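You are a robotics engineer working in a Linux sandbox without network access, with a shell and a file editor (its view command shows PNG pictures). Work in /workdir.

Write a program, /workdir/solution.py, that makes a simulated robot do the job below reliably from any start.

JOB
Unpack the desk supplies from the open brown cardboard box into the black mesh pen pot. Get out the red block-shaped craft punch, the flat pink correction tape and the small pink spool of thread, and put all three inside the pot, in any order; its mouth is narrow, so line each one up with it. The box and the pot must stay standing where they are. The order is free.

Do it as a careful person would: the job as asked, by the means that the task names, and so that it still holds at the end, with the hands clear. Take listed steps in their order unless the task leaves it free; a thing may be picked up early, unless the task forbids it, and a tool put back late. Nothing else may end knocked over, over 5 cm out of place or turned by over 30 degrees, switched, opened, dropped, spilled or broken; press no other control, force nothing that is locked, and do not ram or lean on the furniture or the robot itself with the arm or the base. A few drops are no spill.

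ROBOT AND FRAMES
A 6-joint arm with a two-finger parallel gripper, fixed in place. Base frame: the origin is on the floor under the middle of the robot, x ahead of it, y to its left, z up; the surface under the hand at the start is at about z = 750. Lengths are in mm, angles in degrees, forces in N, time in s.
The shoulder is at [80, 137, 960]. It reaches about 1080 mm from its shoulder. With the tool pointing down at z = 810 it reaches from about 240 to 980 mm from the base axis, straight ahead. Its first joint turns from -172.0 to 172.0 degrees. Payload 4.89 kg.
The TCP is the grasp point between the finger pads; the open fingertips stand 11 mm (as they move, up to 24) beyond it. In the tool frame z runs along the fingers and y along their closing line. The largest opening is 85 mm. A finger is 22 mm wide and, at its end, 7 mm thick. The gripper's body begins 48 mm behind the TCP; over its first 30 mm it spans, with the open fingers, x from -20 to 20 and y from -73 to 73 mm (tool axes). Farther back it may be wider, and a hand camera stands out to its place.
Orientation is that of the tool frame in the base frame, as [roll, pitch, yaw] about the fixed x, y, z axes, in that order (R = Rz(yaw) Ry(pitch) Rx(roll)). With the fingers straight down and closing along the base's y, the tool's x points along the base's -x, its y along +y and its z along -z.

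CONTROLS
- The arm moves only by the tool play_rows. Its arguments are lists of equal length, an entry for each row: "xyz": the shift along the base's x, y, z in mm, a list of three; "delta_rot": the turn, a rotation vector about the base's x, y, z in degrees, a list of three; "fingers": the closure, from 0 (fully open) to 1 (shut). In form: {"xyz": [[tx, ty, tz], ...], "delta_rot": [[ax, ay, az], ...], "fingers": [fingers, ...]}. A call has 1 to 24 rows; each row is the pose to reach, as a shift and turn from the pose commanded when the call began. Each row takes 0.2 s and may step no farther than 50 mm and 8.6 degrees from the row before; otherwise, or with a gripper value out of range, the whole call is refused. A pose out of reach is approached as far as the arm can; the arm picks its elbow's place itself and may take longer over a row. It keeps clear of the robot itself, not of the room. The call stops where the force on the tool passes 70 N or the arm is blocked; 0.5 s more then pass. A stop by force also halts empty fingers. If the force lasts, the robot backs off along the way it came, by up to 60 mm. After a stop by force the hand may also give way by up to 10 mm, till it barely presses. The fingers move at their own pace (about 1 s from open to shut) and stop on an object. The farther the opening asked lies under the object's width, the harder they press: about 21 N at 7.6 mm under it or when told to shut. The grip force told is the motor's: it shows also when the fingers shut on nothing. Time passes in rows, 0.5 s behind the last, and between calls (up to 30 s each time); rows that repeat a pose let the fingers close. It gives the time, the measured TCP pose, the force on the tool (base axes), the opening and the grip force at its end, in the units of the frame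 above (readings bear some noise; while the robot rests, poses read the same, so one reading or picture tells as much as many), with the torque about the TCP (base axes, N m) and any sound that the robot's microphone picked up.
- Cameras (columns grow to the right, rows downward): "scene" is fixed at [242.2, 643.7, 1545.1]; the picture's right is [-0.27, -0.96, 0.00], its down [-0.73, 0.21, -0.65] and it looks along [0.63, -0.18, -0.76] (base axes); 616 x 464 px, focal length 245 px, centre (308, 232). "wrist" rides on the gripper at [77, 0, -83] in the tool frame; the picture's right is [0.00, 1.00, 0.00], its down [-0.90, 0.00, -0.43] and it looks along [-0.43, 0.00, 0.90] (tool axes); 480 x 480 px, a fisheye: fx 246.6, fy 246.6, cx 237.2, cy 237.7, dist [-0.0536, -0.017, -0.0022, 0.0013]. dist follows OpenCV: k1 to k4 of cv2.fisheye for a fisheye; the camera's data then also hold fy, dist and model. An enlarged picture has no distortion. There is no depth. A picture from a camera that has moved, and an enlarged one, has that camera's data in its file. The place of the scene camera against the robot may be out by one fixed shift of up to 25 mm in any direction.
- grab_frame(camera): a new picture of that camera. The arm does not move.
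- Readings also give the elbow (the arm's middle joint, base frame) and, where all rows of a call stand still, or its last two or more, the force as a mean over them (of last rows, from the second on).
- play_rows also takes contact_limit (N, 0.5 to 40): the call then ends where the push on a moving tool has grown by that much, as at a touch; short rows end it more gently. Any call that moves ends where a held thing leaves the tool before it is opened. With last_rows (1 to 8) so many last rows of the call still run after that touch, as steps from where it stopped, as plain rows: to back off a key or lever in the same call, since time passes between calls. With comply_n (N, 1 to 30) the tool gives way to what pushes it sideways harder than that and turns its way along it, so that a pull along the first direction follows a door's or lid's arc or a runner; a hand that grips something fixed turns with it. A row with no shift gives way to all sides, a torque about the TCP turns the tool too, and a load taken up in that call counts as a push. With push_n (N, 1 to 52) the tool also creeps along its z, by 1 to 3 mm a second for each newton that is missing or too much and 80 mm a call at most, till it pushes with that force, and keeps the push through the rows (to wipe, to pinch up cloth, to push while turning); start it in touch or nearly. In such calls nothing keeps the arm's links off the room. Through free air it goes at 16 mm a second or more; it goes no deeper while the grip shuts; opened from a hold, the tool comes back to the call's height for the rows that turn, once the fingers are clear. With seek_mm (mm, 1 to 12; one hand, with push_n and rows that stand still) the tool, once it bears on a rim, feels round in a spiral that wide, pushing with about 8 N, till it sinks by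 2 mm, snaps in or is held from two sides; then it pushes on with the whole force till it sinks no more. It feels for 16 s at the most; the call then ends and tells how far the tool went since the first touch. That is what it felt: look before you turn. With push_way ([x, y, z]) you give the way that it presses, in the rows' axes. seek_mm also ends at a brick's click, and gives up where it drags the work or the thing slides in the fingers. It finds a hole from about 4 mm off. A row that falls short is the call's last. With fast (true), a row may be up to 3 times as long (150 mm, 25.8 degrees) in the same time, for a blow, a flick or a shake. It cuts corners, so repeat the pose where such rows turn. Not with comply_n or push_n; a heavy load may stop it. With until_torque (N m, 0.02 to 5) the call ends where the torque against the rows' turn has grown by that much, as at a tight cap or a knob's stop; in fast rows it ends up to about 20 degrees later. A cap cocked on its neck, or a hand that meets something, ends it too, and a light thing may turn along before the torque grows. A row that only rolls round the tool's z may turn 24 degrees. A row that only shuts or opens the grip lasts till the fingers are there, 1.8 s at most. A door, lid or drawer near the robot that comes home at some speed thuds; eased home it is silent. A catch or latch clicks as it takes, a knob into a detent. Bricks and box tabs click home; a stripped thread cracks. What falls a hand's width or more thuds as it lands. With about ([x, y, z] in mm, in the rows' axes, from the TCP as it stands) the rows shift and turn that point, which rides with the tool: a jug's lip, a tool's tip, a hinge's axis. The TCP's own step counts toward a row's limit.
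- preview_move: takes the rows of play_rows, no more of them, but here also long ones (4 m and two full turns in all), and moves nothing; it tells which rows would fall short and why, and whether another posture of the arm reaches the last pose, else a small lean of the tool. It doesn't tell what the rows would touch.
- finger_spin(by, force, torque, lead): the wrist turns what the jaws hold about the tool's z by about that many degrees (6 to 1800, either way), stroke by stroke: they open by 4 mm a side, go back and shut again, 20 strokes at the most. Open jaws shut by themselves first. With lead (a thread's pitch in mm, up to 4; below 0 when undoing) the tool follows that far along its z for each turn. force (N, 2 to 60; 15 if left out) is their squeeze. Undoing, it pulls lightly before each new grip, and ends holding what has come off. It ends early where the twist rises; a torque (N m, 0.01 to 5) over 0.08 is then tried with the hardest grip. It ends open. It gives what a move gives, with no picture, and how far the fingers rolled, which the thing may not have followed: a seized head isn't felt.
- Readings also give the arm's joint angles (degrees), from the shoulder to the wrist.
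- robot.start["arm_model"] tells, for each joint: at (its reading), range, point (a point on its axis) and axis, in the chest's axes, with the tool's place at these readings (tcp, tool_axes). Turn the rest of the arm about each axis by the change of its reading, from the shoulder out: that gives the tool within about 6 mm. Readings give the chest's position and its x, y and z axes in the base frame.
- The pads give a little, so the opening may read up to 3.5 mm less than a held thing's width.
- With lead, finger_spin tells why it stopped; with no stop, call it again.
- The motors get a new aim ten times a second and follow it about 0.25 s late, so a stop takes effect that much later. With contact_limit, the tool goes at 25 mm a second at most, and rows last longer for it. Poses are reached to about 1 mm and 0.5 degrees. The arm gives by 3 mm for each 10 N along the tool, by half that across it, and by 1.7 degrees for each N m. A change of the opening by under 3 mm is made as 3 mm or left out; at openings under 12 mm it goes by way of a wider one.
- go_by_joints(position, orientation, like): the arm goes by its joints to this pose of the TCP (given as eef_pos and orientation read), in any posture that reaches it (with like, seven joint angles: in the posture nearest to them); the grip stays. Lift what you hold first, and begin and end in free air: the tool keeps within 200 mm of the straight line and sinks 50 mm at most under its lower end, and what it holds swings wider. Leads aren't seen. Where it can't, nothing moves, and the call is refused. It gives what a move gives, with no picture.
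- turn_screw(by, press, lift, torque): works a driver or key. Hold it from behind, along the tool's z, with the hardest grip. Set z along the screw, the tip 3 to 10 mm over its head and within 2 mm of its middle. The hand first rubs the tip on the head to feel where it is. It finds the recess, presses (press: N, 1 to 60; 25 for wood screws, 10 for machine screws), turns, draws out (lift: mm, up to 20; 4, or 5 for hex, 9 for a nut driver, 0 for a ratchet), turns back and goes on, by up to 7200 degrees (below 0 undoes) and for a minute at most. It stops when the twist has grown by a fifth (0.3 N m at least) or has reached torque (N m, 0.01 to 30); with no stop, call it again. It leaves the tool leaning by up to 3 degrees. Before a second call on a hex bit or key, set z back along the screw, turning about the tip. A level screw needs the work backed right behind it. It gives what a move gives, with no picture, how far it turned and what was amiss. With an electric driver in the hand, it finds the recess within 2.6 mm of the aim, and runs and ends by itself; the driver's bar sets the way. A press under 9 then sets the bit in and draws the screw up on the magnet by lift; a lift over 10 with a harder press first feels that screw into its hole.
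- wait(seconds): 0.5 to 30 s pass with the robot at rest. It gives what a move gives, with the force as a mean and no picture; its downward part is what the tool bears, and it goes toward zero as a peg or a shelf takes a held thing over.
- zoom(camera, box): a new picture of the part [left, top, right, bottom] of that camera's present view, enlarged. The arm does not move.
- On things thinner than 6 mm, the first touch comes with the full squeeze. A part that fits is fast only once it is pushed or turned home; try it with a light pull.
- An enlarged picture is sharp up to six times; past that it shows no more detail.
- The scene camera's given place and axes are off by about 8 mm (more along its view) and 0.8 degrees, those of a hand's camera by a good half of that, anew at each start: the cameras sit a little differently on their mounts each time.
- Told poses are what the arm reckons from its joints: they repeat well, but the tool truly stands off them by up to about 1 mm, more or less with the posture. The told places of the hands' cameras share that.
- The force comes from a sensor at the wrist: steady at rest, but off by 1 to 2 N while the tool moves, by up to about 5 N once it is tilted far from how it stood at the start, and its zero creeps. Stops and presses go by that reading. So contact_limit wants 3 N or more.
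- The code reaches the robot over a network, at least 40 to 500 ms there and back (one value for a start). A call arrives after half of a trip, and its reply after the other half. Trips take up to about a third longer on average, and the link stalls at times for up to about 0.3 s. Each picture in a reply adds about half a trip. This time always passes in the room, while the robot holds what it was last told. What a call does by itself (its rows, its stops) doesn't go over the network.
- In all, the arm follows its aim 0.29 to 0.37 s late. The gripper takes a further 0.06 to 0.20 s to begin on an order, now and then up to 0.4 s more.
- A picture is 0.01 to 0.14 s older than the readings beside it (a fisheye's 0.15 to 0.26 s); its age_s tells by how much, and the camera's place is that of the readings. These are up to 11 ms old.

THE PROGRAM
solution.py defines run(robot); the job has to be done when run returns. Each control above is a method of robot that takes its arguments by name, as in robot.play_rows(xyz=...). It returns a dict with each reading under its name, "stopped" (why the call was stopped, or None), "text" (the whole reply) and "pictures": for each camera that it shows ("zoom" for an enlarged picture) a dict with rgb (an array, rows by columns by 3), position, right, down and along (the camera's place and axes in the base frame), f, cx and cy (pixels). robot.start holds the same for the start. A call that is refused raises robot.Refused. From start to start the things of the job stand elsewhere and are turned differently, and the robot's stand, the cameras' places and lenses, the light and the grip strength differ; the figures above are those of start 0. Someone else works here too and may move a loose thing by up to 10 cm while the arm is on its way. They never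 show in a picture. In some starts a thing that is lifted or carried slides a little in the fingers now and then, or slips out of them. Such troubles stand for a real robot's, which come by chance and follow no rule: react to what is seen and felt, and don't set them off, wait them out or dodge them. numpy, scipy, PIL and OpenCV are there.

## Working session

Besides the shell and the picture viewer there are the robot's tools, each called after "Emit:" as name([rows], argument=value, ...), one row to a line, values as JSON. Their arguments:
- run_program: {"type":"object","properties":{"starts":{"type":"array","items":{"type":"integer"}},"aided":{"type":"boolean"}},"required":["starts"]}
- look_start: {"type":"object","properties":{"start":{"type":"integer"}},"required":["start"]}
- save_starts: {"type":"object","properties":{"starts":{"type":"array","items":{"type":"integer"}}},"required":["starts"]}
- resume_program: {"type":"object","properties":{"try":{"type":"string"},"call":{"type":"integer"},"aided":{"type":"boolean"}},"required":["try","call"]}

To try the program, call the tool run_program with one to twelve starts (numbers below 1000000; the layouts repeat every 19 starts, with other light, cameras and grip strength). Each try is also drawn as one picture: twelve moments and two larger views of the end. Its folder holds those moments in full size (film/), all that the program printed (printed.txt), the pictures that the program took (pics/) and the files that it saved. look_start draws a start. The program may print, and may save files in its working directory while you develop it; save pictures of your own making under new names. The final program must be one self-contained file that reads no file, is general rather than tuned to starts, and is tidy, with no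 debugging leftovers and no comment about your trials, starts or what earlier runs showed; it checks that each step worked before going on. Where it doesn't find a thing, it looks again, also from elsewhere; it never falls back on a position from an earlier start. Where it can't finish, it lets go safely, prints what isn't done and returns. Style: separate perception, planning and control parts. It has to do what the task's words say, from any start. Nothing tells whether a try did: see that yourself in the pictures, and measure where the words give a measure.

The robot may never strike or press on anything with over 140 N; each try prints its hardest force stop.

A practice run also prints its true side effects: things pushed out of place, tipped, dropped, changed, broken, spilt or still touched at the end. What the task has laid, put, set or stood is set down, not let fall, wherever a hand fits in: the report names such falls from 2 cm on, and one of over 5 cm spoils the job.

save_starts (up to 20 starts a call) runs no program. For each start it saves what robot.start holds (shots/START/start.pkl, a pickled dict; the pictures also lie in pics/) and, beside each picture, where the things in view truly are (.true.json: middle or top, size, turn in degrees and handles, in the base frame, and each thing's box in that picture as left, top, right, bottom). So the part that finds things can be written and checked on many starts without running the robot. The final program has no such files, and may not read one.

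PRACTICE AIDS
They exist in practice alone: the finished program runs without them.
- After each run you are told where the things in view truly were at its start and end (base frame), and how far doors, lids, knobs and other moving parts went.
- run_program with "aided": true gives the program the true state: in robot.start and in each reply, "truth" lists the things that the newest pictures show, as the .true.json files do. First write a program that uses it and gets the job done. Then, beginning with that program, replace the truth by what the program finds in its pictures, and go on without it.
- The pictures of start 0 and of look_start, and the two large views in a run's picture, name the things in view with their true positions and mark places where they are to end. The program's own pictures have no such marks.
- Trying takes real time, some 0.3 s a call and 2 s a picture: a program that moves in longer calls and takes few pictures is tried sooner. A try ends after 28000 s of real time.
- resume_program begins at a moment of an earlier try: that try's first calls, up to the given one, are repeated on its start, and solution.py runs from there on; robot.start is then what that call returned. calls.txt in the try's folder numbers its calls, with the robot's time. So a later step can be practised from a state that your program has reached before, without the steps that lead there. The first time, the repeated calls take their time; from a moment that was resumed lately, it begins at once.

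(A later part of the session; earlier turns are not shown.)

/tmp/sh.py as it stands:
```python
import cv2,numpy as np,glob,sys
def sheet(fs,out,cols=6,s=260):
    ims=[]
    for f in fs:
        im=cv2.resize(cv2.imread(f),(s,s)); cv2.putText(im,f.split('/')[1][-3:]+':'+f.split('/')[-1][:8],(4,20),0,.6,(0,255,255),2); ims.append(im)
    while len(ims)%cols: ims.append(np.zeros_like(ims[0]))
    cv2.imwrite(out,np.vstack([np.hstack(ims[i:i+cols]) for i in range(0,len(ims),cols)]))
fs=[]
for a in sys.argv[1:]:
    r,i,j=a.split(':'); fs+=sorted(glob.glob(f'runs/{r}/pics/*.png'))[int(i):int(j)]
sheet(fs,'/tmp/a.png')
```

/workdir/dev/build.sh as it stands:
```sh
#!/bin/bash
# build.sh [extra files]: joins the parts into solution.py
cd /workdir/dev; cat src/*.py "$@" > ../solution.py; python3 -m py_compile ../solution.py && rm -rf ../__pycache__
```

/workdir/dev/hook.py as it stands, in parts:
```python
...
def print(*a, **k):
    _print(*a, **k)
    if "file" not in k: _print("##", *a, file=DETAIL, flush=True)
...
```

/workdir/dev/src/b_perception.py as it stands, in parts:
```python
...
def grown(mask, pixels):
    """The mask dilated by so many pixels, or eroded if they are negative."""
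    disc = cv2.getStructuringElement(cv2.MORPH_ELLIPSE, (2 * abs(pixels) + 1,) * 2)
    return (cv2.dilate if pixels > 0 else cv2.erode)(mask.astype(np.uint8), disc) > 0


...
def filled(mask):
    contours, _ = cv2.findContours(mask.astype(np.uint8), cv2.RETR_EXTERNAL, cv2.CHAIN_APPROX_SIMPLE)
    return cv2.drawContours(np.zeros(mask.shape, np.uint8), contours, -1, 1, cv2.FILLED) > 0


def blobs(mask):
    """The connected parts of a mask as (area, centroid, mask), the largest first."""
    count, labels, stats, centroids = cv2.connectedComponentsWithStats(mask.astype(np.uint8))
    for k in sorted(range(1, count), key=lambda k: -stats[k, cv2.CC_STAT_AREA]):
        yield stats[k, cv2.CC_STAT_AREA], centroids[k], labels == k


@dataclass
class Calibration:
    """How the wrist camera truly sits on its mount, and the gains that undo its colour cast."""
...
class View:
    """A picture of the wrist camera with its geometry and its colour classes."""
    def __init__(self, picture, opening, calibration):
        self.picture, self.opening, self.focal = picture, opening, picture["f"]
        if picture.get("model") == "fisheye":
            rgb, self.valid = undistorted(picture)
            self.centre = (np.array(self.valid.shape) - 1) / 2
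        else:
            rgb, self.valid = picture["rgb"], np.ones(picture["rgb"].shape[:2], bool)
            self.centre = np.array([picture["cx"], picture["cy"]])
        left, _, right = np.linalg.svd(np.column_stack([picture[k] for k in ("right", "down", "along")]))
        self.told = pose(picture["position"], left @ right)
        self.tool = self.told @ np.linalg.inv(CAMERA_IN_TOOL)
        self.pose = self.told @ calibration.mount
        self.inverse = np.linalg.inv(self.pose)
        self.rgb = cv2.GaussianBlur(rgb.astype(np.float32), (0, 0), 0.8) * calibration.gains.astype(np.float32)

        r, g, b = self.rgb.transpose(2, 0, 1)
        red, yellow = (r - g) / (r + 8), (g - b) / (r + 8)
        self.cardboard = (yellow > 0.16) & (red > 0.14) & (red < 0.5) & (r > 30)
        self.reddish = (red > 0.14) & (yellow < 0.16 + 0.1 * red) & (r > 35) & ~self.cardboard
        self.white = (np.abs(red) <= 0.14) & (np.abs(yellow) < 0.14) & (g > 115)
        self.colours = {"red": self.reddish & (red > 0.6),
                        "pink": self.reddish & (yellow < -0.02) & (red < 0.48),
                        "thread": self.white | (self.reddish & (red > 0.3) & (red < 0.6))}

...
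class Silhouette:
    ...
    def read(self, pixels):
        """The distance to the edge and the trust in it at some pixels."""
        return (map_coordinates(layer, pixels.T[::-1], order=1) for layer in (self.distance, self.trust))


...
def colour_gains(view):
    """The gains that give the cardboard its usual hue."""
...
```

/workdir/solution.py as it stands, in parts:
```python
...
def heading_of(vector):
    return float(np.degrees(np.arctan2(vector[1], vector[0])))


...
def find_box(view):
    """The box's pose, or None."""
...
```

View /tmp/a.png

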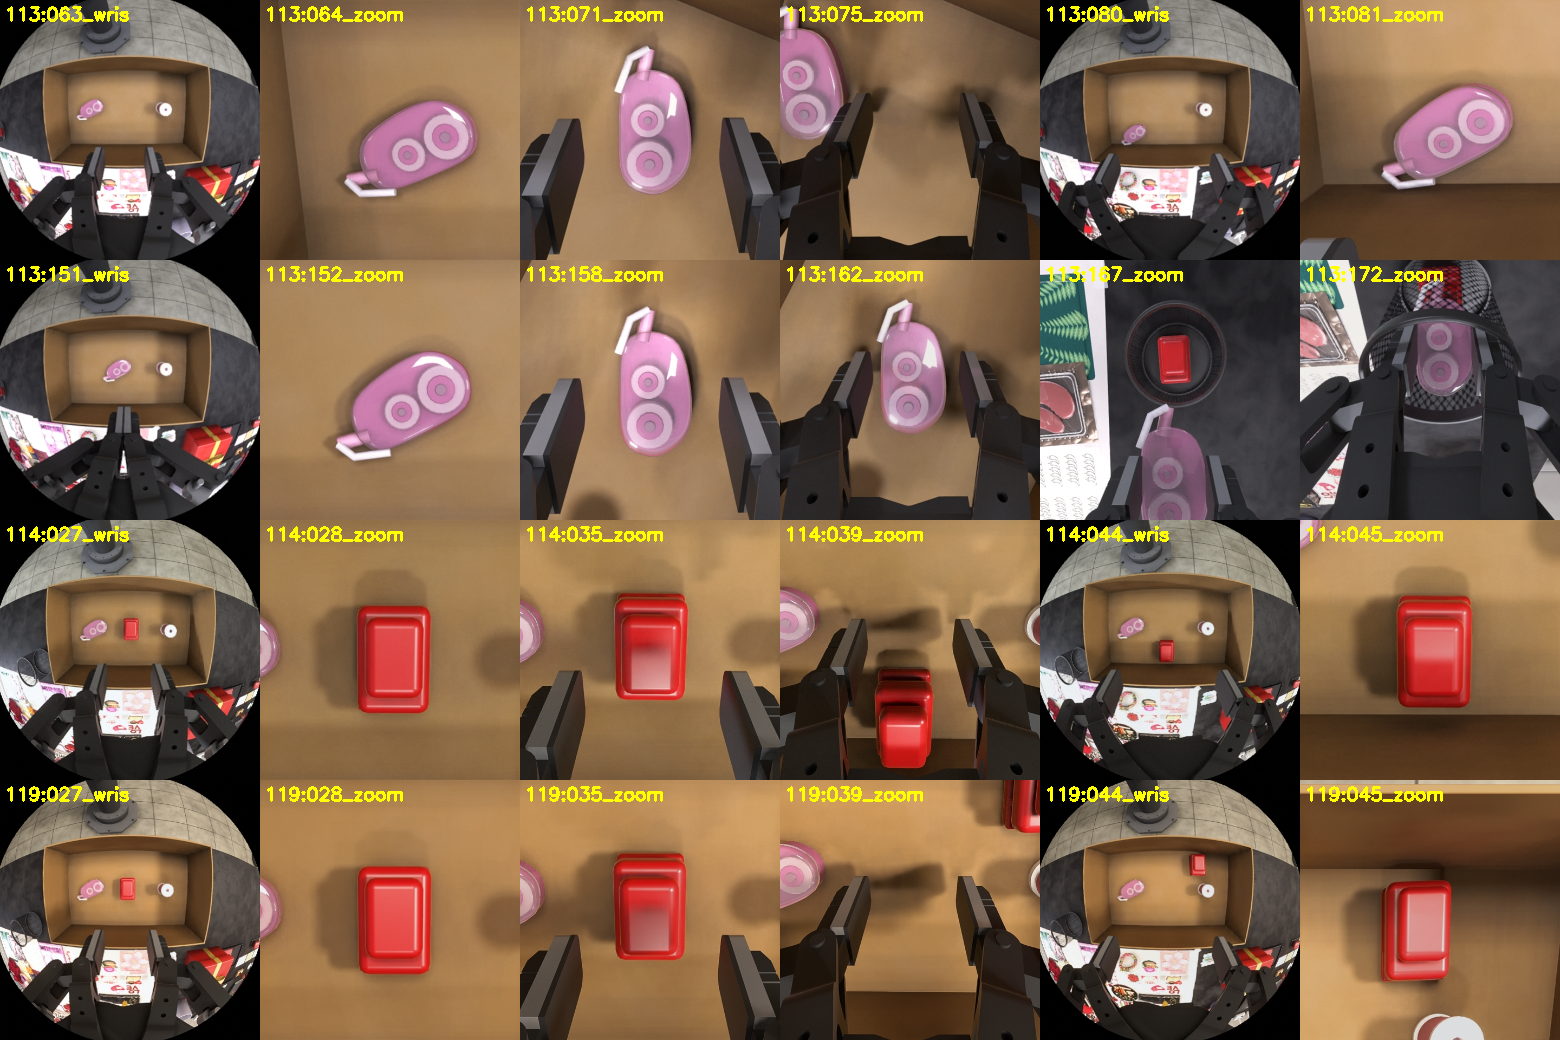

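```bash
cd /workdir/dev; cp ../solution.py solution_20of20.py; python3 - <<'E'
p='src/b_perception.py'
s=open(p).read()
def rep(old,new):
    global s
    assert s.count(old)==1,old
    s=s.replace(old,new)
rep('''@dataclass
class Calibration:''','''def tints(rgb):
    """How red and how yellow each pixel is."""
    r, g, b = rgb.transpose(2, 0, 1)
    return (r - g) / (r + 8), (g - b) / (r + 8)


def bright_and_neutral(rgb):
    red, yellow = tints(rgb)
    return (np.abs(red) <= 0.14) & (np.abs(yellow) < 0.14) & (rgb[..., 1] > 115)


@dataclass
class Calibration:''')
rep('''        self.rgb = cv2.GaussianBlur(rgb.astype(np.float32), (0, 0), 0.8) * calibration.gains.astype(np.float32)

        r, g, b = self.rgb.transpose(2, 0, 1)
        red, yellow = (r - g) / (r + 8), (g - b) / (r + 8)
        self.cardboard = (yellow > 0.16) & (red > 0.14) & (red < 0.5) & (r > 30)
        self.reddish = (red > 0.14) & (yellow < 0.16 + 0.1 * red) & (r > 35) & ~self.cardboard
        self.white = (np.abs(red) <= 0.14) & (np.abs(yellow) < 0.14) & (g > 115)
''','''        taken = cv2.GaussianBlur(rgb.astype(np.float32), (0, 0), 0.8)
        self.rgb = taken * calibration.gains.astype(np.float32)

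        (red, yellow), r = tints(self.rgb), self.rgb[..., 0]
        self.cardboard = (yellow > 0.16) & (red > 0.14) & (red < 0.5) & (r > 30)
        self.reddish = (red > 0.14) & (yellow < 0.16 + 0.1 * red) & (r > 35) & ~self.cardboard
        # Where white glares it has no cast to undo, and the gains would tint it.
        self.white = bright_and_neutral(self.rgb) | (bright_and_neutral(taken) & (taken[..., 1] > 190))
''')
open(p,'w').write(s)
E
./build.sh; cd ..; cat > /tmp/m.py <<'E'
import cv2,numpy as np,json,sys,glob
sys.dont_write_bytecode=True
sys.path[:0]=['/workdir','/workdir/dev']
import solution as S, solution_20of20 as O
def load(p):
    d=json.load(open(p+'.json')); d['rgb']=cv2.imread(p+'.png')[...,::-1].copy(); return d
for run in sorted(glob.glob('runs/02[23]_*')):
    cal=S.Calibration()
    ws=sorted(glob.glob(run+'/pics/*_wrist.png'))
    for k in ws[:2]:
        cal.gains=cal.gains*S.colour_gains(S.View(load(k[:-4]),85,cal))
    res={'red':[],'pink':[],'thread':[],'old':[]}
    for f in sorted(glob.glob(run+'/pics/*_zoom.png'))[3:]:
        pic=load(f[:-4]); v=S.View(pic,45,cal); o=O.View(pic,45,cal)
        if v.cardboard.mean()<0.35: continue
        cand=S.filled(S.grown(S.grown(v.reddish|v.white,2),-2)); cand=S.grown(S.grown(cand,-12),12)
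        bl=[b for b in S.blobs(cand) if b[0]>3000 and abs(b[1][0]-240)<70]
        if not bl: continue
        m=bl[0][2]; sh={k:c[m].mean() for k,c in v.colours.items()}
        k='red' if sh['red']>0.25 else 'pink' if sh['pink']>0.25 and m.sum()>9000 else 'thread'
        res[k].append(sh[k])
        if k=='thread': res['old'].append(o.colours['thread'][m].mean())
    print(run[5:],cal.gains.round(2),{k:(len(x),round(float(min(x)),2)) for k,x in res.items() if x})
E
python3 /tmp/m.py
```

```text
022_start100 [0.91 0.99 1.1 ] {'red': (3, 0.7), 'pink': (3, 0.77), 'thread': (3, 0.93), 'old': (3, 0.93)}
022_start101 [0.97 0.98 1.04] {'red': (3, 0.75), 'pink': (3, 0.7), 'thread': (3, 0.89), 'old': (3, 0.89)}
022_start102 [0.88 1.01 1.11] {'red': (3, 0.66), 'pink': (3, 0.62), 'thread': (3, 0.94), 'old': (3, 0.94)}
022_start103 [1.   1.   1.01] {'red': (3, 0.62), 'pink': (3, 0.76), 'thread': (3, 0.91), 'old': (3, 0.91)}
022_start104 [0.93 0.98 1.09] {'red': (6, 0.8), 'pink': (6, 0.64), 'thread': (3, 0.88), 'old': (3, 0.88)}
022_start105 [0.98 1.   1.03] {'red': (3, 0.7), 'pink': (3, 0.79), 'thread': (3, 0.93), 'old': (3, 0.93)}
022_start106 [1.05 1.01 0.94] {'red': (5, 0.69), 'pink': (3, 0.63), 'thread': (3, 0.92), 'old': (3, 0.92)}
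022_start107 [0.93 0.97 1.1 ] {'red': (7, 0.82), 'pink': (3, 0.71), 'thread': (17, 0.92), 'old': (17, 0.14)}
022_start108 [0.99 1.   1.02] {'red': (3, 0.68), 'pink': (7, 0.55), 'thread': (3, 0.84), 'old': (3, 0.84)}
022_start109 [0.96 0.97 1.05] {'red': (6, 0.66), 'pink': (3, 0.61), 'thread': (3, 0.87), 'old': (3, 0.87)}
023_start110 [0.99 1.   1.01] {'red': (6, 0.67), 'pink': (6, 0.65), 'thread': (3, 0.9), 'old': (3, 0.9)}
023_start111 [0.93 0.97 1.09] {'red': (6, 0.65), 'pink': (3, 0.64), 'thread': (3, 0.9), 'old': (3, 0.9)}
023_start112 [0.94 0.98 1.07] {'red': (3, 0.64), 'pink': (3, 0.66), 'thread': (3, 0.89), 'old': (3, 0.89)}
023_start113 [1.01 1.02 0.97] {'red': (3, 0.67), 'pink': (6, 0.76), 'thread': (3, 0.9), 'old': (3, 0.9)}
023_start114 [0.99 0.99 1.02] {'red': (6, 0.67), 'pink': (3, 0.77), 'thread': (3, 0.91), 'old': (3, 0.91)}
023_start115 [0.88 0.97 1.16] {'red': (3, 0.68), 'pink': (3, 0.71), 'thread': (16, 0.9), 'old': (16, 0.08)}
023_start116 [0.98 0.99 1.03] {'red': (3, 0.49), 'pink': (6, 0.69), 'thread': (3, 0.92), 'old': (3, 0.92)}
023_start117 [0.95 1.01 1.04] {'red': (3, 0.66), 'pink': (3, 0.74), 'thread': (3, 0.94), 'old': (3, 0.94)}
023_start118 [0.96 1.   1.04] {'red': (3, 0.65), 'pink': (3, 0.67), 'thread': (3, 0.86), 'old': (3, 0.86)}
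023_start119 [0.91 0.98 1.1 ] {'red': (4, 0.4), 'pink': (3, 0.66), 'thread': (3, 0.92), 'old': (3, 0.92)}
```

Emit:
run_program(starts=[107,115], aided=false)

```text
start 107: the program ran to its end; ended at 472 s after 260 calls; force stops 0; side effects: none; picture: runs/024_start107/film.png
truly, at the start (base frame, mm): correction tape middle [690.0, 160.0, 760.0], turned -90.0 degrees; pen pot middle [602.0, -70.0, 799.0], turned 82.0 degrees; craft punch middle [690.0, 250.0, 765.0], turned -90.0 degrees; thread spool middle [690.0, 335.0, 774.0], turned -90.0 degrees; sachets stock box middle [690.0, 250.0, 808.0], turned 0.0 degrees; punch button middle [688.0, 250.0, 785.0], slid to -0.0 (shut 0.0, open 6.0)
truly, at the end (base frame, mm): correction tape middle [597.0, -68.0, 798.0], turned -124.0 degrees; pen pot middle [601.0, -71.0, 799.0], turned 82.0 degrees; craft punch middle [594.0, -69.0, 766.0], turned 3.0 degrees; thread spool middle [600.0, -72.0, 819.0], turned 0.0 degrees; sachets stock box middle [686.0, 259.0, 808.0], turned 0.0 degrees; review notepad middle [929.0, -2.0, 752.0], turned -89.0 degrees; bead bracelet middle [910.0, 126.0, 755.0], turned -90.0 degrees; chilli sticker sheet middle [939.0, -120.0, 750.0], its own corners [[848.0, -60.0, 750.0], [851.0, -183.0, 751.0], [1029.0, -180.0, 750.0], [1027.0, -57.0, 750.0]], 100% lying open; flower ruler middle [951.0, 74.0, 751.0], turned -89.0 degrees; reading sticker middle [918.0, 194.0, 750.0], turned -90.0 degrees; eye patch sachet middle [920.0, -235.0, 754.0], turned -85.0 degrees; tube cap middle [971.0, -175.0, 764.0], turned 87.0 degrees; bouquet sticker middle [976.0, 134.0, 750.0], turned -90.0 degrees
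truly, parts that move: punch button slides from 0 (shut) to 6 (open) mm: -0 at the start, -0 to -0 on the way, -0 at the end
The craft punch: it does not lie as it did.
The thread spool: stopped in row 14: the held thing left the tool; the commanded pose is now the measured one.
All three things are in the pot.

start 115: the program ran to its end; ended at 198 s after 96 calls; force stops 0; side effects: none; picture: runs/024_start115/film.png
truly, at the start (base frame, mm): correction tape middle [640.0, 110.0, 760.0], turned -90.0 degrees; pen pot middle [660.0, -354.0, 799.0], turned -150.0 degrees; craft punch middle [640.0, 200.0, 765.0], turned -90.0 degrees; thread spool middle [640.0, 285.0, 774.0], turned -90.0 degrees; sachets stock box middle [640.0, 200.0, 808.0], turned 0.0 degrees; punch button middle [638.0, 200.0, 785.0], slid to -0.0 (shut 0.0, open 6.0)
truly, at the end (base frame, mm): correction tape middle [655.0, -352.0, 798.0], turned -119.0 degrees; pen pot middle [659.0, -354.0, 799.0], turned -150.0 degrees; craft punch middle [659.0, -356.0, 766.0], turned -23.0 degrees; thread spool middle [662.0, -346.0, 820.0], turned -2.0 degrees; eye patch sachet middle [870.0, -285.0, 754.0], turned -85.0 degrees; face mask sachet middle [879.0, -374.0, 751.0], turned -88.0 degrees; tube cap middle [921.0, -225.0, 764.0], turned 87.0 degrees; chilli sticker sheet middle [889.0, -170.0, 750.0], its own corners [[798.0, -110.0, 750.0], [801.0, -233.0, 751.0], [980.0, -230.0, 750.0], [977.0, -106.0, 750.0]], 100% lying open; hand cream tube middle [977.0, -228.0, 760.0], turned 87.0 degrees; review notepad middle [879.0, -52.0, 752.0], turned -89.0 degrees; lip mask sachet middle [992.0, -285.0, 752.0], turned -89.0 degrees; towel bear middle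 [1024.0, -397.0, 772.0]; shower steamer middle [1046.0, -325.0, 760.0], turned -90.0 degrees; cushion sticker middle [985.0, -62.0, 750.0], turned -90.0 degrees; flower ruler middle [901.0, 24.0, 751.0], turned -89.0 degrees
truly, parts that move: punch button slides from 0 (shut) to 6 (open) mm: -0 at the start, -0 to -0 on the way, -0 at the end
All three things are in the pot.
```

Emit:
run_program(starts=[5000,5001,5002,5003,5004,5005,5006,5007,5008], aided=false)

```text
start 5000: the program ran to its end; ended at 206 s after 96 calls; force stops 0; side effects: none; picture: runs/025_start5000/film.png
truly, at the start (base frame, mm): correction tape middle [690.0, 60.0, 760.0], turned -90.0 degrees; pen pot middle [594.0, -244.0, 799.0], turned 92.0 degrees; craft punch middle [690.0, 150.0, 765.0], turned -90.0 degrees; thread spool middle [690.0, 235.0, 774.0], turned -90.0 degrees; sachets stock box middle [690.0, 150.0, 808.0], turned 0.0 degrees; punch button middle [688.0, 150.0, 785.0], slid to -0.0 (shut 0.0, open 6.0)
truly, at the end (base frame, mm): correction tape middle [588.0, -243.0, 798.0], turned -114.0 degrees; pen pot middle [593.0, -244.0, 799.0], turned 92.0 degrees; craft punch middle [593.0, -245.0, 766.0], turned -1.0 degrees; thread spool middle [592.0, -235.0, 820.0], turned 179.0 degrees; sachets stock box middle [690.0, 150.0, 808.0], turned 0.0 degrees; review notepad middle [929.0, -102.0, 752.0], turned -89.0 degrees; chilli sticker sheet middle [939.0, -220.0, 750.0], its own corners [[848.0, -160.0, 750.0], [851.0, -283.0, 751.0], [1029.0, -280.0, 750.0], [1027.0, -157.0, 750.0]], 100% lying open; eye patch sachet middle [920.0, -335.0, 754.0], turned -85.0 degrees; tube cap middle [971.0, -275.0, 764.0], turned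 87.0 degrees; bead bracelet middle [910.0, 26.0, 755.0], turned -90.0 degrees; flower ruler middle [951.0, -26.0, 751.0], turned -89.0 degrees
truly, parts that move: punch button slides from 0 (shut) to 6 (open) mm: -0 at the start, -0 to -0 on the way, -0 at the end
All three things are in the pot.

start 5001: the program ran to its end; ended at 196 s after 96 calls; force stops 0; side effects: none; picture: runs/025_start5001/film.png
truly, at the start (base frame, mm): correction tape middle [590.0, 110.0, 760.0], turned -90.0 degrees; pen pot middle [492.0, -283.0, 799.0], turned 87.0 degrees; craft punch middle [590.0, 200.0, 765.0], turned -90.0 degrees; thread spool middle [590.0, 285.0, 774.0], turned -90.0 degrees; sachets stock box middle [590.0, 200.0, 808.0], turned 0.0 degrees; punch button middle [588.0, 200.0, 785.0], slid to -0.0 (shut 0.0, open 6.0)
truly, at the end (base frame, mm): correction tape middle [488.0, -281.0, 798.0], turned -122.0 degrees; pen pot middle [492.0, -283.0, 799.0], turned 86.0 degrees; craft punch middle [487.0, -281.0, 766.0], turned -25.0 degrees; thread spool middle [495.0, -272.0, 820.0], turned -2.0 degrees; punch button middle [486.0, -283.0, 785.0], slid to -0.0 (shut 0.0, open 6.0); eye patch sachet middle [820.0, -285.0, 754.0], turned -85.0 degrees; chilli sticker sheet middle [839.0, -170.0, 750.0], its own corners [[748.0, -110.0, 750.0], [751.0, -233.0, 751.0], [930.0, -230.0, 750.0], [927.0, -106.0, 750.0]], 100% lying open; face mask sachet middle [829.0, -374.0, 751.0], turned -88.0 degrees; tube cap middle [871.0, -225.0, 764.0], turned 87.0 degrees; review notepad middle [829.0, -52.0, 752.0], turned -89.0 degrees
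truly, parts that move: punch button slides from 0 (shut) to 6 (open) mm: -0 at the start, -0 to -0 on the way, -0 at the end
All three things are in the pot.

start 5002: the program ran to its end; ended at 231 s after 111 calls; force stops 0; side effects: none; picture: runs/025_start5002/film.png
truly, at the start (base frame, mm): correction tape middle [640.0, 60.0, 760.0], turned -90.0 degrees; pen pot middle [739.0, -152.0, 799.0], turned -131.0 degrees; craft punch middle [640.0, 150.0, 765.0], turned -90.0 degrees; thread spool middle [640.0, 235.0, 774.0], turned -90.0 degrees; sachets stock box middle [640.0, 150.0, 808.0], turned 0.0 degrees; punch button middle [638.0, 150.0, 785.0], slid to -0.0 (shut 0.0, open 6.0)
truly, at the end (base frame, mm): correction tape middle [739.0, -151.0, 806.0], turned -112.0 degrees; pen pot middle [739.0, -152.0, 799.0], turned -131.0 degrees; craft punch middle [733.0, -152.0, 766.0], turned -23.0 degrees; thread spool middle [743.0, -162.0, 824.0], turned -79.0 degrees; punch button middle [732.0, -154.0, 785.0], slid to -0.0 (shut 0.0, open 6.0); review notepad middle [879.0, -102.0, 752.0], turned -89.0 degrees; bead bracelet middle [860.0, 26.0, 755.0], turned -90.0 degrees; flower ruler middle [901.0, -26.0, 751.0], turned -89.0 degrees; chilli sticker sheet middle [889.0, -220.0, 750.0], its own corners [[798.0, -160.0, 750.0], [801.0, -283.0, 751.0], [979.0, -280.0, 750.0], [977.0, -157.0, 750.0]], 100% lying open; bouquet sticker middle [926.0, 34.0, 750.0], turned -90.0 degrees; reading sticker middle [868.0, 94.0, 750.0], turned -90.0 degrees; dark rose sticker middle [979.0, -65.0, 750.0], turned -90.0 degrees; tube cap middle [921.0, -275.0, 764.0], turned 87.0 degrees; sachets stock box middle [640.0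, 150.0, 808.0], turned 0.0 degrees; cushion sticker middle [985.0, -112.0, 750.0], turned -90.0 degrees; eye patch sachet middle [870.0, -335.0, 754.0], turned -85.0 degrees
truly, parts that move: punch button slides from 0 (shut) to 6 (open) mm: -0 at the start, -0 to -0 on the way, -0 at the end
The correction tape: stopped in row 5: the held thing left the tool; the commanded pose is now the measured one.
All three things are in the pot.

start 5003: the program ran to its end; ended at 249 s after 113 calls; force stops 0; side effects: none; picture: runs/025_start5003/film.png
truly, at the start (base frame, mm): correction tape middle [690.0, 160.0, 760.0], turned -90.0 degrees; pen pot middle [626.0, -298.0, 799.0], turned -20.0 degrees; craft punch middle [690.0, 250.0, 765.0], turned -90.0 degrees; thread spool middle [690.0, 335.0, 774.0], turned -90.0 degrees; sachets stock box middle [690.0, 250.0, 808.0], turned 0.0 degrees; punch button middle [688.0, 250.0, 785.0], slid to -0.0 (shut 0.0, open 6.0)
truly, at the end (base frame, mm): correction tape middle [627.0, -298.0, 801.0], turned -113.0 degrees; pen pot middle [624.0, -299.0, 799.0], turned -21.0 degrees; craft punch middle [622.0, -297.0, 775.0], turned -25.0 degrees; thread spool middle [630.0, -308.0, 822.0], turned -39.0 degrees; punch button middle [607.0, -292.0, 786.0], slid to -0.0 (shut 0.0, open 6.0); eye patch sachet middle [920.0, -235.0, 754.0], turned -85.0 degrees; face mask sachet middle [929.0, -325.0, 751.0], turned -88.0 degrees; chilli sticker sheet middle [939.0, -120.0, 750.0], its own corners [[848.0, -60.0, 750.0], [851.0, -183.0, 751.0], [1029.0, -180.0, 750.0], [1027.0, -57.0, 750.0]], 100% lying open; tube cap middle [971.0, -175.0, 764.0], turned 87.0 degrees; review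 notepad middle [929.0, -2.0, 752.0], turned -89.0 degrees; hand cream tube middle [1027.0, -178.0, 760.0], turned 87.0 degrees
truly, parts that move: punch button slides from 0 (shut) to 6 (open) mm: -0 at the start, -0 to -0 on the way, -0 at the end
The craft punch: it is no longer between the fingers.
All three things are in the pot.

start 5004: the program ran to its end; ended at 196 s after 95 calls; force stops 0; side effects: none; picture: runs/025_start5004/film.png
truly, at the start (base frame, mm): correction tape middle [690.0, 110.0, 760.0], turned -90.0 degrees; pen pot middle [785.0, -135.0, 799.0], turned 137.0 degrees; craft punch middle [690.0, 200.0, 765.0], turned -90.0 degrees; thread spool middle [690.0, 285.0, 774.0], turned -90.0 degrees; sachets stock box middle [690.0, 200.0, 808.0], turned 0.0 degrees; punch button middle [688.0, 200.0, 785.0], slid to -0.0 (shut 0.0, open 6.0)
truly, at the end (base frame, mm): correction tape middle [781.0, -134.0, 806.0], turned -115.0 degrees; pen pot middle [785.0, -135.0, 799.0], turned 137.0 degrees; craft punch middle [783.0, -135.0, 766.0], turned -9.0 degrees; thread spool middle [787.0, -146.0, 824.0], turned -111.0 degrees; review notepad middle [929.0, -52.0, 752.0], turned -89.0 degrees; chilli sticker sheet middle [939.0, -170.0, 750.0], its own corners [[848.0, -110.0, 750.0], [851.0, -233.0, 751.0], [1030.0, -230.0, 750.0], [1027.0, -106.0, 750.0]], 100% lying open; flower ruler middle [951.0, 24.0, 751.0], turned -89.0 degrees; bead bracelet middle [910.0, 76.0, 755.0], turned -90.0 degrees; tube cap middle [971.0, -225.0, 764.0], turned 87.0 degrees; eye patch sachet middle [920.0, -285.0, 754.0], turned -85.0 degrees; cushion sticker middle [1035.0, -62.0, 750.0], turned -90.0 degrees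; dark rose sticker middle [1029.0, -15.0, 750.0], turned -90.0 degrees; bouquet sticker middle [976.0, 84.0, 750.0], turned -90.0 degrees; reading sticker middle [918.0, 144.0, 750.0], turned -90.0 degrees; hand cream tube middle [1027.0, -228.0, 760.0], turned 87.0 degrees; sachets stock box middle [690.0, 200.0, 808.0], turned 0.0 degrees
truly, parts that move: punch button slides from 0 (shut) to 6 (open) mm: -0 at the start, -0 to -0 on the way, -0 at the end
All three things are in the pot.

start 5005: the program ran to its end; ended at 265 s after 122 calls; force stops 0; side effects: none; picture: runs/025_start5005/film.png
truly, at the start (base frame, mm): correction tape middle [640.0, 160.0, 760.0], turned -90.0 degrees; pen pot middle [704.0, -109.0, 799.0], turned -161.0 degrees; craft punch middle [640.0, 250.0, 765.0], turned -90.0 degrees; thread spool middle [640.0, 335.0, 774.0], turned -90.0 degrees; sachets stock box middle [640.0, 250.0, 808.0], turned 0.0 degrees; punch button middle [638.0, 250.0, 785.0], slid to -0.0 (shut 0.0, open 6.0)
truly, at the end (base frame, mm): correction tape middle [698.0, -108.0, 804.0], turned -119.0 degrees; pen pot middle [703.0, -110.0, 799.0], turned -162.0 degrees; craft punch middle [703.0, -104.0, 766.0], turned 7.0 degrees; thread spool middle [705.0, -121.0, 822.0], turned -58.0 degrees; review notepad middle [879.0, -2.0, 752.0], turned -89.0 degrees; chilli sticker sheet middle [889.0, -120.0, 750.0], its own corners [[798.0, -60.0, 750.0], [801.0, -183.0, 751.0], [979.0, -180.0, 750.0], [977.0, -57.0, 750.0]], 100% lying open; tube cap middle [921.0, -175.0, 764.0], turned 87.0 degrees; flower ruler middle [901.0, 74.0, 751.0], turned -89.0 degrees; bead bracelet middle [860.0, 126.0, 755.0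], turned -90.0 degrees; eye patch sachet middle [870.0, -235.0, 754.0], turned -85.0 degrees; cushion sticker middle [985.0, -12.0, 750.0], turned -90.0 degrees; hand cream tube middle [977.0, -178.0, 760.0], turned 87.0 degrees; dark rose sticker middle [979.0, 35.0, 750.0], turned -90.0 degrees; sachets stock box middle [640.0, 250.0, 808.0], turned 0.0 degrees; bouquet sticker middle [926.0, 134.0, 750.0], turned -90.0 degrees; reading sticker middle [868.0, 194.0, 750.0], turned -90.0 degrees
truly, parts that move: punch button slides from 0 (shut) to 6 (open) mm: -0 at the start, -0 to -0 on the way, -0 at the end
The craft punch: it is no longer between the fingers.
The craft punch: stopped in row 10: the held thing left the tool; the commanded pose is now the measured one.
All three things are in the pot.

start 5006: the program ran to its end; ended at 364 s after 178 calls; force stops 0; side effects: none; picture: runs/025_start5006/film.png
truly, at the start (base frame, mm): correction tape middle [590.0, 160.0, 760.0], turned -90.0 degrees; pen pot middle [675.0, -79.0, 799.0], turned 140.0 degrees; craft punch middle [590.0, 250.0, 765.0], turned -90.0 degrees; thread spool middle [590.0, 335.0, 774.0], turned -90.0 degrees
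truly, at the end (base frame, mm): correction tape middle [669.0, -76.0, 798.0], turned -127.0 degrees; pen pot middle [674.0, -79.0, 799.0], turned 140.0 degrees; craft punch middle [674.0, -85.0, 766.0], turned 9.0 degrees; thread spool middle [674.0, -79.0, 820.0], turned 0.0 degrees; punch button middle [674.0, -87.0, 785.0], slid to -0.0 (shut 0.0, open 6.0); review notepad middle [829.0, -2.0, 752.0], turned -89.0 degrees; chilli sticker sheet middle [839.0, -120.0, 750.0], its own corners [[748.0, -60.0, 750.0], [751.0, -183.0, 751.0], [930.0, -180.0, 750.0], [927.0, -56.0, 750.0]], 100% lying open; bead bracelet middle [810.0, 126.0, 755.0], turned -90.0 degrees; flower ruler middle [851.0, 74.0, 751.0], turned -89.0 degrees; tube cap middle [871.0, -175.0, 764.0], turned 87.0 degrees; eye patch sachet middle [820.0, -235.0, 754.0], turned -85.0 degrees; bouquet sticker middle [876.0, 134.0, 750.0], turned -90.0 degrees; cushion sticker middle [935.0, -12.0, 750.0], turned -90.0 degrees; dark rose sticker middle [929.0, 35.0, 750.0], turned -90.0 degrees; reading sticker middle [818.0, 194.0, 750.0], turned -90.0 degrees; sachets stock box middle [590.0, 250.0, 808.0], turned 0.0 degrees
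truly, parts that move: punch button slides from 0 (shut) to 6 (open) mm: -0 at the start, -0 to -0 on the way, -0 at the end
The craft punch: stopped in row 5: the held thing left the tool; the commanded pose is now the measured one.
The craft punch: stopped in row 14: the held thing left the tool; the commanded pose is now the measured one.
The craft punch: stopped in row 6: the held thing left the tool; the commanded pose is now the measured one.
The correction tape: stopped in row 3: the held thing left the tool; the commanded pose is now the measured one.
The thread spool: stopped in row 9: the held thing left the tool; the commanded pose is now the measured one.
All three things are in the pot.

start 5007: the program ran to its end; ended at 333 s after 173 calls; force stops 0; side effects: none; picture: runs/025_start5007/film.png
truly, at the start (base frame, mm): correction tape middle [590.0, 110.0, 760.0], turned -90.0 degrees; pen pot middle [662.0, -361.0, 799.0], turned -123.0 degrees; craft punch middle [590.0, 200.0, 765.0], turned -90.0 degrees; thread spool middle [590.0, 285.0, 774.0], turned -90.0 degrees
truly, at the end (base frame, mm): correction tape middle [659.0, -360.0, 799.0], turned -119.0 degrees; pen pot middle [663.0, -362.0, 799.0], turned -123.0 degrees; craft punch middle [663.0, -368.0, 766.0], turned 6.0 degrees; thread spool middle [656.0, -352.0, 819.0], turned 176.0 degrees; punch button middle [664.0, -370.0, 785.0], slid to -0.0 (shut 0.0, open 6.0); eye patch sachet middle [820.0, -285.0, 754.0], turned -85.0 degrees; face mask sachet middle [829.0, -374.0, 751.0], turned -88.0 degrees; tube cap middle [871.0, -225.0, 764.0], turned 87.0 degrees; chilli sticker sheet middle [839.0, -170.0, 750.0], its own corners [[748.0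, -110.0, 750.0], [751.0, -233.0, 751.0], [930.0, -230.0, 750.0], [927.0, -106.0, 750.0]], 100% lying open; hand cream tube middle [927.0, -228.0, 760.0], turned 87.0 degrees; lip mask sachet middle [942.0, -285.0, 752.0], turned -89.0 degrees; review notepad middle [829.0, -52.0, 752.0], turned -89.0 degrees; towel bear middle [974.0, -397.0, 772.0]; shower steamer middle [996.0, -325.0, 760.0], turned -90.0 degrees; heart powder puff middle [1033.0, -310.0, 781.0], turned -90.0 degrees; organza sponge bag middle [1046.0, -249.0, 777.0], turned -90.0 degrees
truly, parts that move: punch button slides from 0 (shut) to 6 (open) mm: -0 at the start, -0 to -0 on the way, -0 at the end
The correction tape: it does not lie as it did.
All three things are in the pot.

start 5008: the program ran to its end; ended at 243 s after 108 calls; force stops 0; side effects: none; picture: runs/025_start5008/film.png
truly, at the start (base frame, mm): correction tape middle [640.0, 110.0, 760.0], turned -90.0 degrees; pen pot middle [676.0, -315.0, 799.0], turned 16.0 degrees; craft punch middle [640.0, 200.0, 765.0], turned -90.0 degrees; thread spool middle [640.0, 285.0, 774.0], turned -90.0 degrees
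truly, at the end (base frame, mm): correction tape middle [671.0, -315.0, 806.0], turned -117.0 degrees; pen pot middle [676.0, -316.0, 799.0], turned 16.0 degrees; craft punch middle [669.0, -317.0, 766.0], turned 11.0 degrees; thread spool middle [678.0, -327.0, 824.0], turned -105.0 degrees; punch button middle [669.0, -318.0, 785.0], slid to -0.0 (shut 0.0, open 6.0); eye patch sachet middle [870.0, -285.0, 754.0], turned -85.0 degrees; face mask sachet middle [879.0, -375.0, 751.0], turned -88.0 degrees; chilli sticker sheet middle [889.0, -170.0, 750.0], its own corners [[798.0, -110.0, 750.0], [801.0, -233.0, 751.0], [979.0, -230.0, 750.0], [977.0, -107.0, 750.0]], 100% lying open; tube cap middle [921.0, -225.0, 764.0], turned 87.0 degrees; review notepad middle [879.0, -52.0, 752.0], turned -89.0 degrees; hand cream tube middle [977.0, -228.0, 760.0], turned 87.0 degrees; lip mask sachet middle [992.0, -285.0, 752.0], turned -89.0 degrees; towel bear middle [1024.0, -397.0, 772.0]; flower ruler middle [901.0, 24.0, 751.0], turned -89.0 degrees; cushion sticker middle [985.0, -62.0, 750.0], turned -90.0 degrees; shower steamer middle [1046.0, -326.0, 760.0], turned -90.0 degrees
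truly, parts that move: punch button slides from 0 (shut) to 6 (open) mm: -0 at the start, -0 to -0 on the way, -0 at the end
The craft punch: it is no longer between the fingers.
All three things are in the pot.
```

```bash
cd /workdir; ls runs/024_start107/pics | grep png | tr '\n' ' '; python3 /tmp/sh.py 024_start107:9:45; grep -n "def plan_drag" -A48 solution.py
```

```text
000_scene.png 000_wrist.png 003_wrist.png 006_wrist.png 010_wrist.png 015_zoom.png 018_zoom.png 022_wrist.png 024_zoom.png 027_wrist.png 028_zoom.png 034_zoom.png 039_wrist.png 040_zoom.png 047_zoom.png 051_zoom.png 056_zoom.png 063_zoom.png 069_zoom.png 072_wrist.png 073_zoom.png 080_zoom.png 084_zoom.png 089_zoom.png 095_zoom.png 101_zoom.png 103_wrist.png 104_zoom.png 109_zoom.png 113_zoom.png 120_wrist.png 121_zoom.png 199_wrist.png 200_zoom.png 276_wrist.png 277_zoom.png 283_zoom.png 291_zoom.png 296_zoom.png 301_zoom.png 913:def plan_drag(scene, item, place):
914-    """Where the shut fingers touch the item's top to draw it to a freer place, and their way; or None.
915-
916-    What rolls is touched behind its top, since the fingers gain on it.
917-    """
918-    rolls = item.rolls(place)
919-    top = np.array([*place[:2, 3], moved(place, item.points)[:, 2].max() - rolls * item.waist / 2])
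920-    touches = []
921-    for heading, tilt, back in product(range(0, 360, 8), DRAG_TILTS, (-10, -5, 0, 4, 8, 12)):
922-        lowest_edge, offset = np.array([-10.0 * np.sign(tilt), 0, fingertip_z(0)]), -back * direction(heading)
923-        start = Stance.placing(lowest_edge, top + offset, heading, tilt)
924-        gap = scene.hand_gap(start, 0, item) if rolls or back >= 0 else 0.0
925-        if gap >= TIGHT_GAP:
926-            cost = scene.stance_cost(start, gap) + abs(back) / 8 + tilt / 30 + abs(start.heading - 180) / 500
927-            touches.append((cost, offset, start))
928-    for way in drag_ways(scene, item, place)[:20]:
929-        touches.sort(key=lambda touch: touch[0] + rolls * 0.6 * (touch[1] @ way) / np.linalg.norm(way))
930-        for *_, start in touches[:40]:
931-            if all(scene.hand_gap(start.shifted(share * way), 0, item) >= TIGHT_GAP for share in (1.0, 0.5)):
932-                return start, way
933-    return None
934-
935-
936-@dataclass
937-class Insertion:
938-    stance: Stance          # where the item is let go
939-    entry_z: float          # the TCP's height at which the item is about to enter
940-    inside_z: float         # and at which it is well within the mouth
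941-    opening: float
942-
943-
944-def plan_insertion(scene, item, in_tool, width):
945-    """Lines the held item up with the pot's mouth and lowers it as far as the fingers fit; or None.
946-
947-    Sloping things all go in with their low ends to the same side, so that they nest.
948-    """
949-    tilt, _ = place_tilt(item, in_tool)
950-    opening = max(width + 4.5, min(width + item.waist + 8, 36.0))
951-    pile_z = POT_FLOOR_Z + sum(other.height for other in scene.packed)
952-    long_axis = aim(0, tilt) @ in_tool[:3, 0]
953-    for heading in (90, 270, 180) if long_axis[0] * long_axis[2] > 0.25 else (270, 90, 180):
954-        frame = pose(rotation=aim(heading, tilt))
955-        body, hand = moved(frame @ in_tool, item.points), moved(frame, hand_points(round(opening - 4.5)))
956-        for depth in (32.0, 4.0):
957-            entering = np.vstack([body, hand[hand[:, 2] < hand[:, 2].min() + depth]])
958-            middle, radius = cv2.minEnclosingCircle(entering[:, :2].astype(np.float32))
959-            if radius < POT_INNER - 2.2:
960-                break
961-        too_wide = np.linalg.norm(hand[:, :2] - middle, axis=1) > POT_INNER - 2
```

View /tmp/a.png

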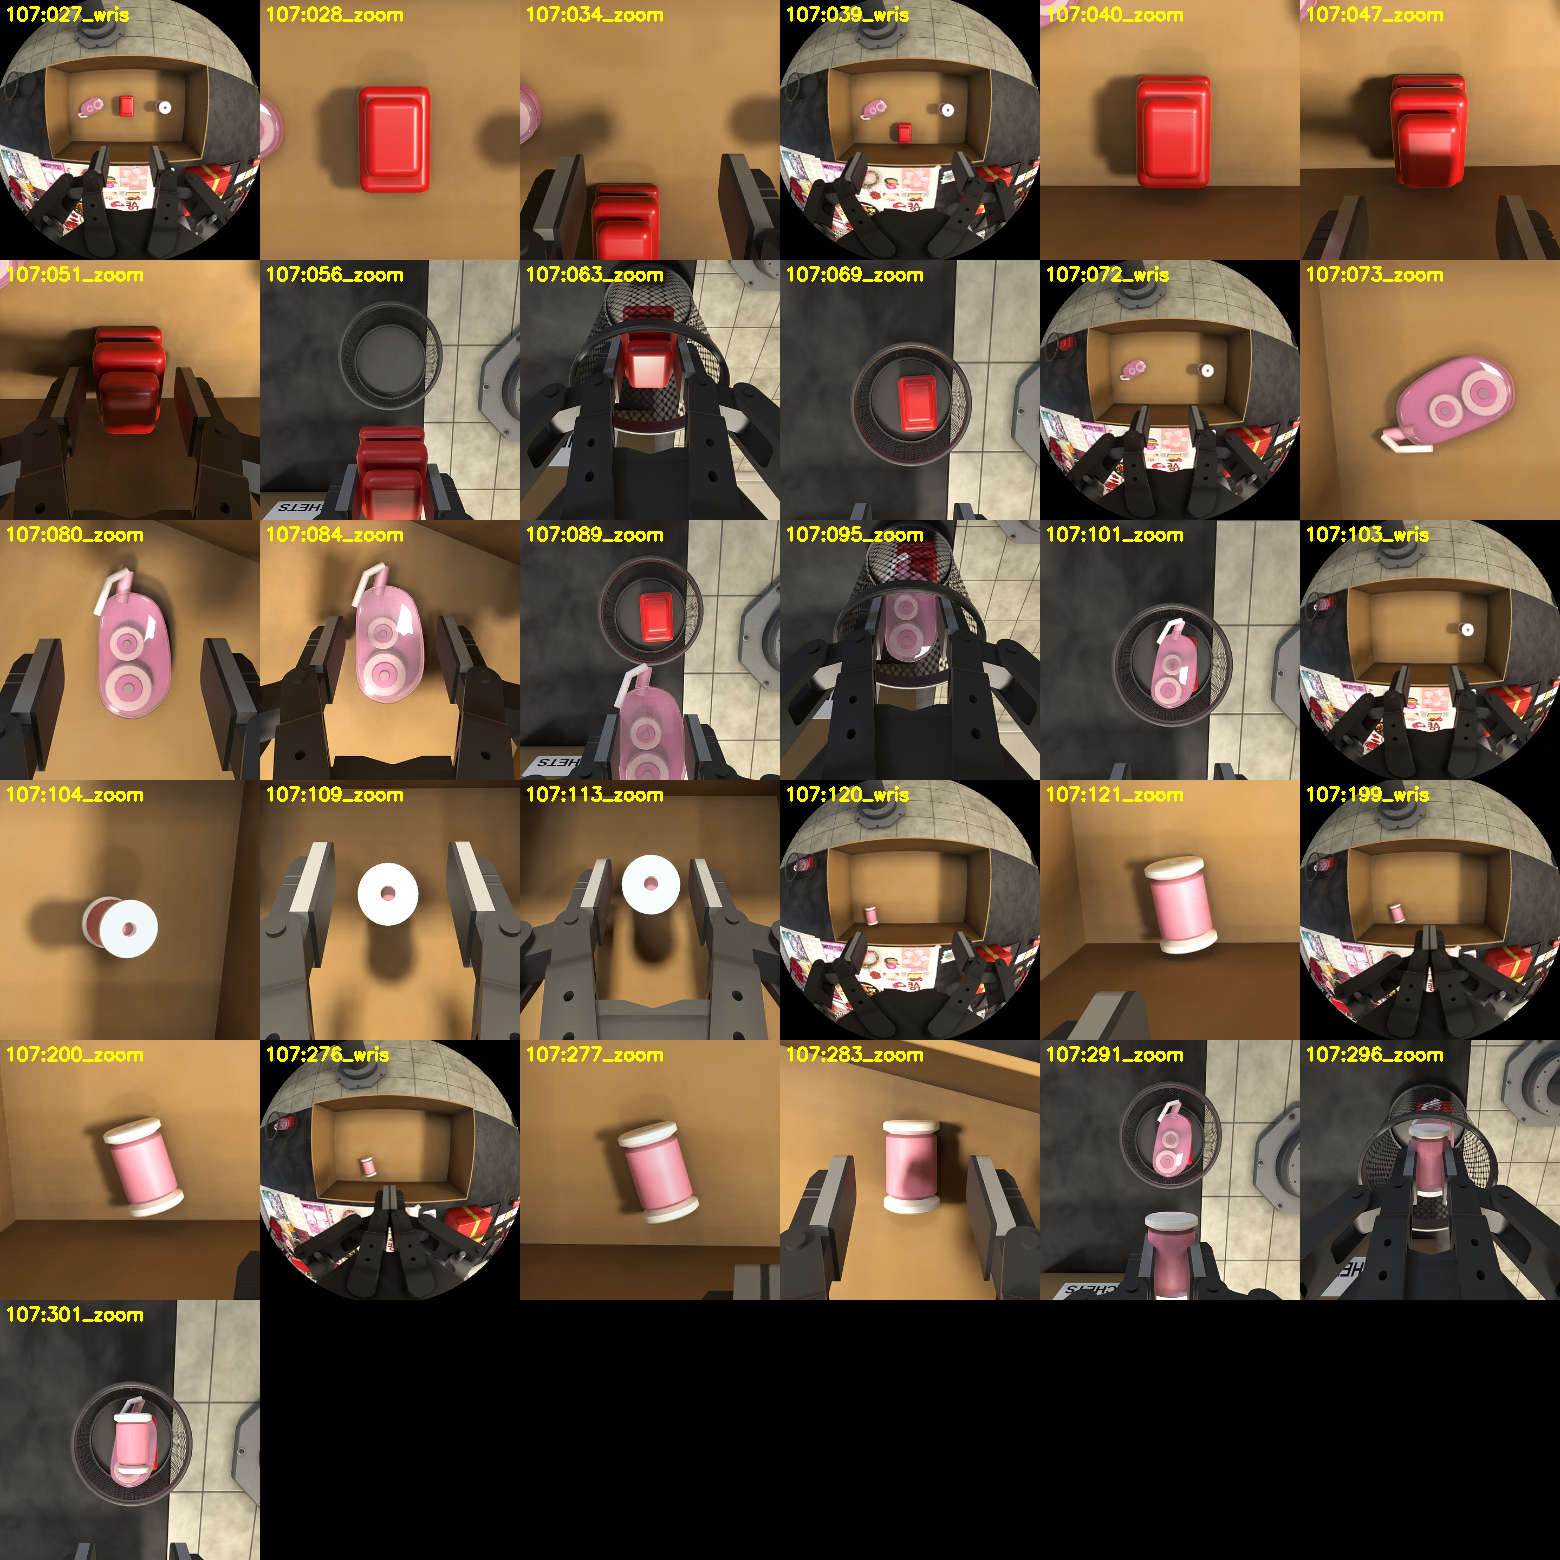

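```bash
cd /workdir; md5sum solution.py; cat dev/src/*.py | md5sum; python3 - <<'E'
import cv2,numpy as np,json,sys,glob
sys.dont_write_bytecode=True
import solution as S
def load(p):
    d=json.load(open(p+'.json')); d['rgb']=cv2.imread(p+'.png')[...,::-1].copy(); return d
run='runs/024_start107'
cal=S.Calibration()
ws=sorted(glob.glob(run+'/pics/*_wrist.png'))
for k in ws[:2]:
    cal.gains=cal.gains*S.colour_gains(S.View(load(k[:-4]),85,cal))
for k in ws[5:]:
    b=S.find_box(S.View(load(k[:-4]),85,cal))
    print(k[-13:], None if b is None else (b[:2,3].round(1), round(S.heading_of(b[:3,0]),1)))
E
grep -n "def drag_ways" -A26 solution.py
```

```text
6417884f25b503c581217e133d3d6f5b  solution.py
6417884f25b503c581217e133d3d6f5b  -
027_wrist.png (array([693.9, 244.8]), -0.0)
039_wrist.png (array([693.6, 244.3]), -0.1)
072_wrist.png (array([693.8, 244.1]), -0.0)
103_wrist.png (array([694.1, 244.2]), -0.1)
120_wrist.png (array([693.9, 244.3]), -0.1)
199_wrist.png (array([693.8, 244.6]), -0.0)
276_wrist.png (array([689.6, 253.5]), -0.5)
897:def drag_ways(scene, item, place):
898-    """Free ways along which the item can be drawn, the most useful first.
899-
900-    What rolls, or is to topple off its edge, is best drawn across its length.
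901-    """
902-    body = moved(place, wire_points(item.parts))
903-    present_gap, ways = scene.body_gap(body, item, place[:3, 3]), []
904-    for angle, length in product(range(0, 360, 15), (25.0, 45.0, 65.0, 85.0)):
905-        way = length * direction(heading_of(place[:, int(item.stands(place))]) + angle)
906-        swept = np.vstack([body + share * way for share in np.linspace(0.12, 1, 8)])
907-        if scene.body_gap(swept, item, place[:3, 3]) > min(0.0, present_gap) - 2:
908-            lengthwise = (6 * item.rolls(place) + 15 * item.on_edge(place)) * abs(direction(angle)[0])
909-            ways.append((crampedness(scene, item, pose(way) @ place) + length / 50 + lengthwise, way))
910-    return [way for _, way in sorted(ways, key=lambda option: option[0])]
911-
912-
913-def plan_drag(scene, item, place):
914-    """Where the shut fingers touch the item's top to draw it to a freer place, and their way; or None.
915-
916-    What rolls is touched behind its top, since the fingers gain on it.
917-    """
918-    rolls = item.rolls(place)
919-    top = np.array([*place[:2, 3], moved(place, item.points)[:, 2].max() - rolls * item.waist / 2])
920-    touches = []
921-    for heading, tilt, back in product(range(0, 360, 8), DRAG_TILTS, (-10, -5, 0, 4, 8, 12)):
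922-        lowest_edge, offset = np.array([-10.0 * np.sign(tilt), 0, fingertip_z(0)]), -back * direction(heading)
923-        start = Stance.placing(lowest_edge, top + offset, heading, tilt)
```

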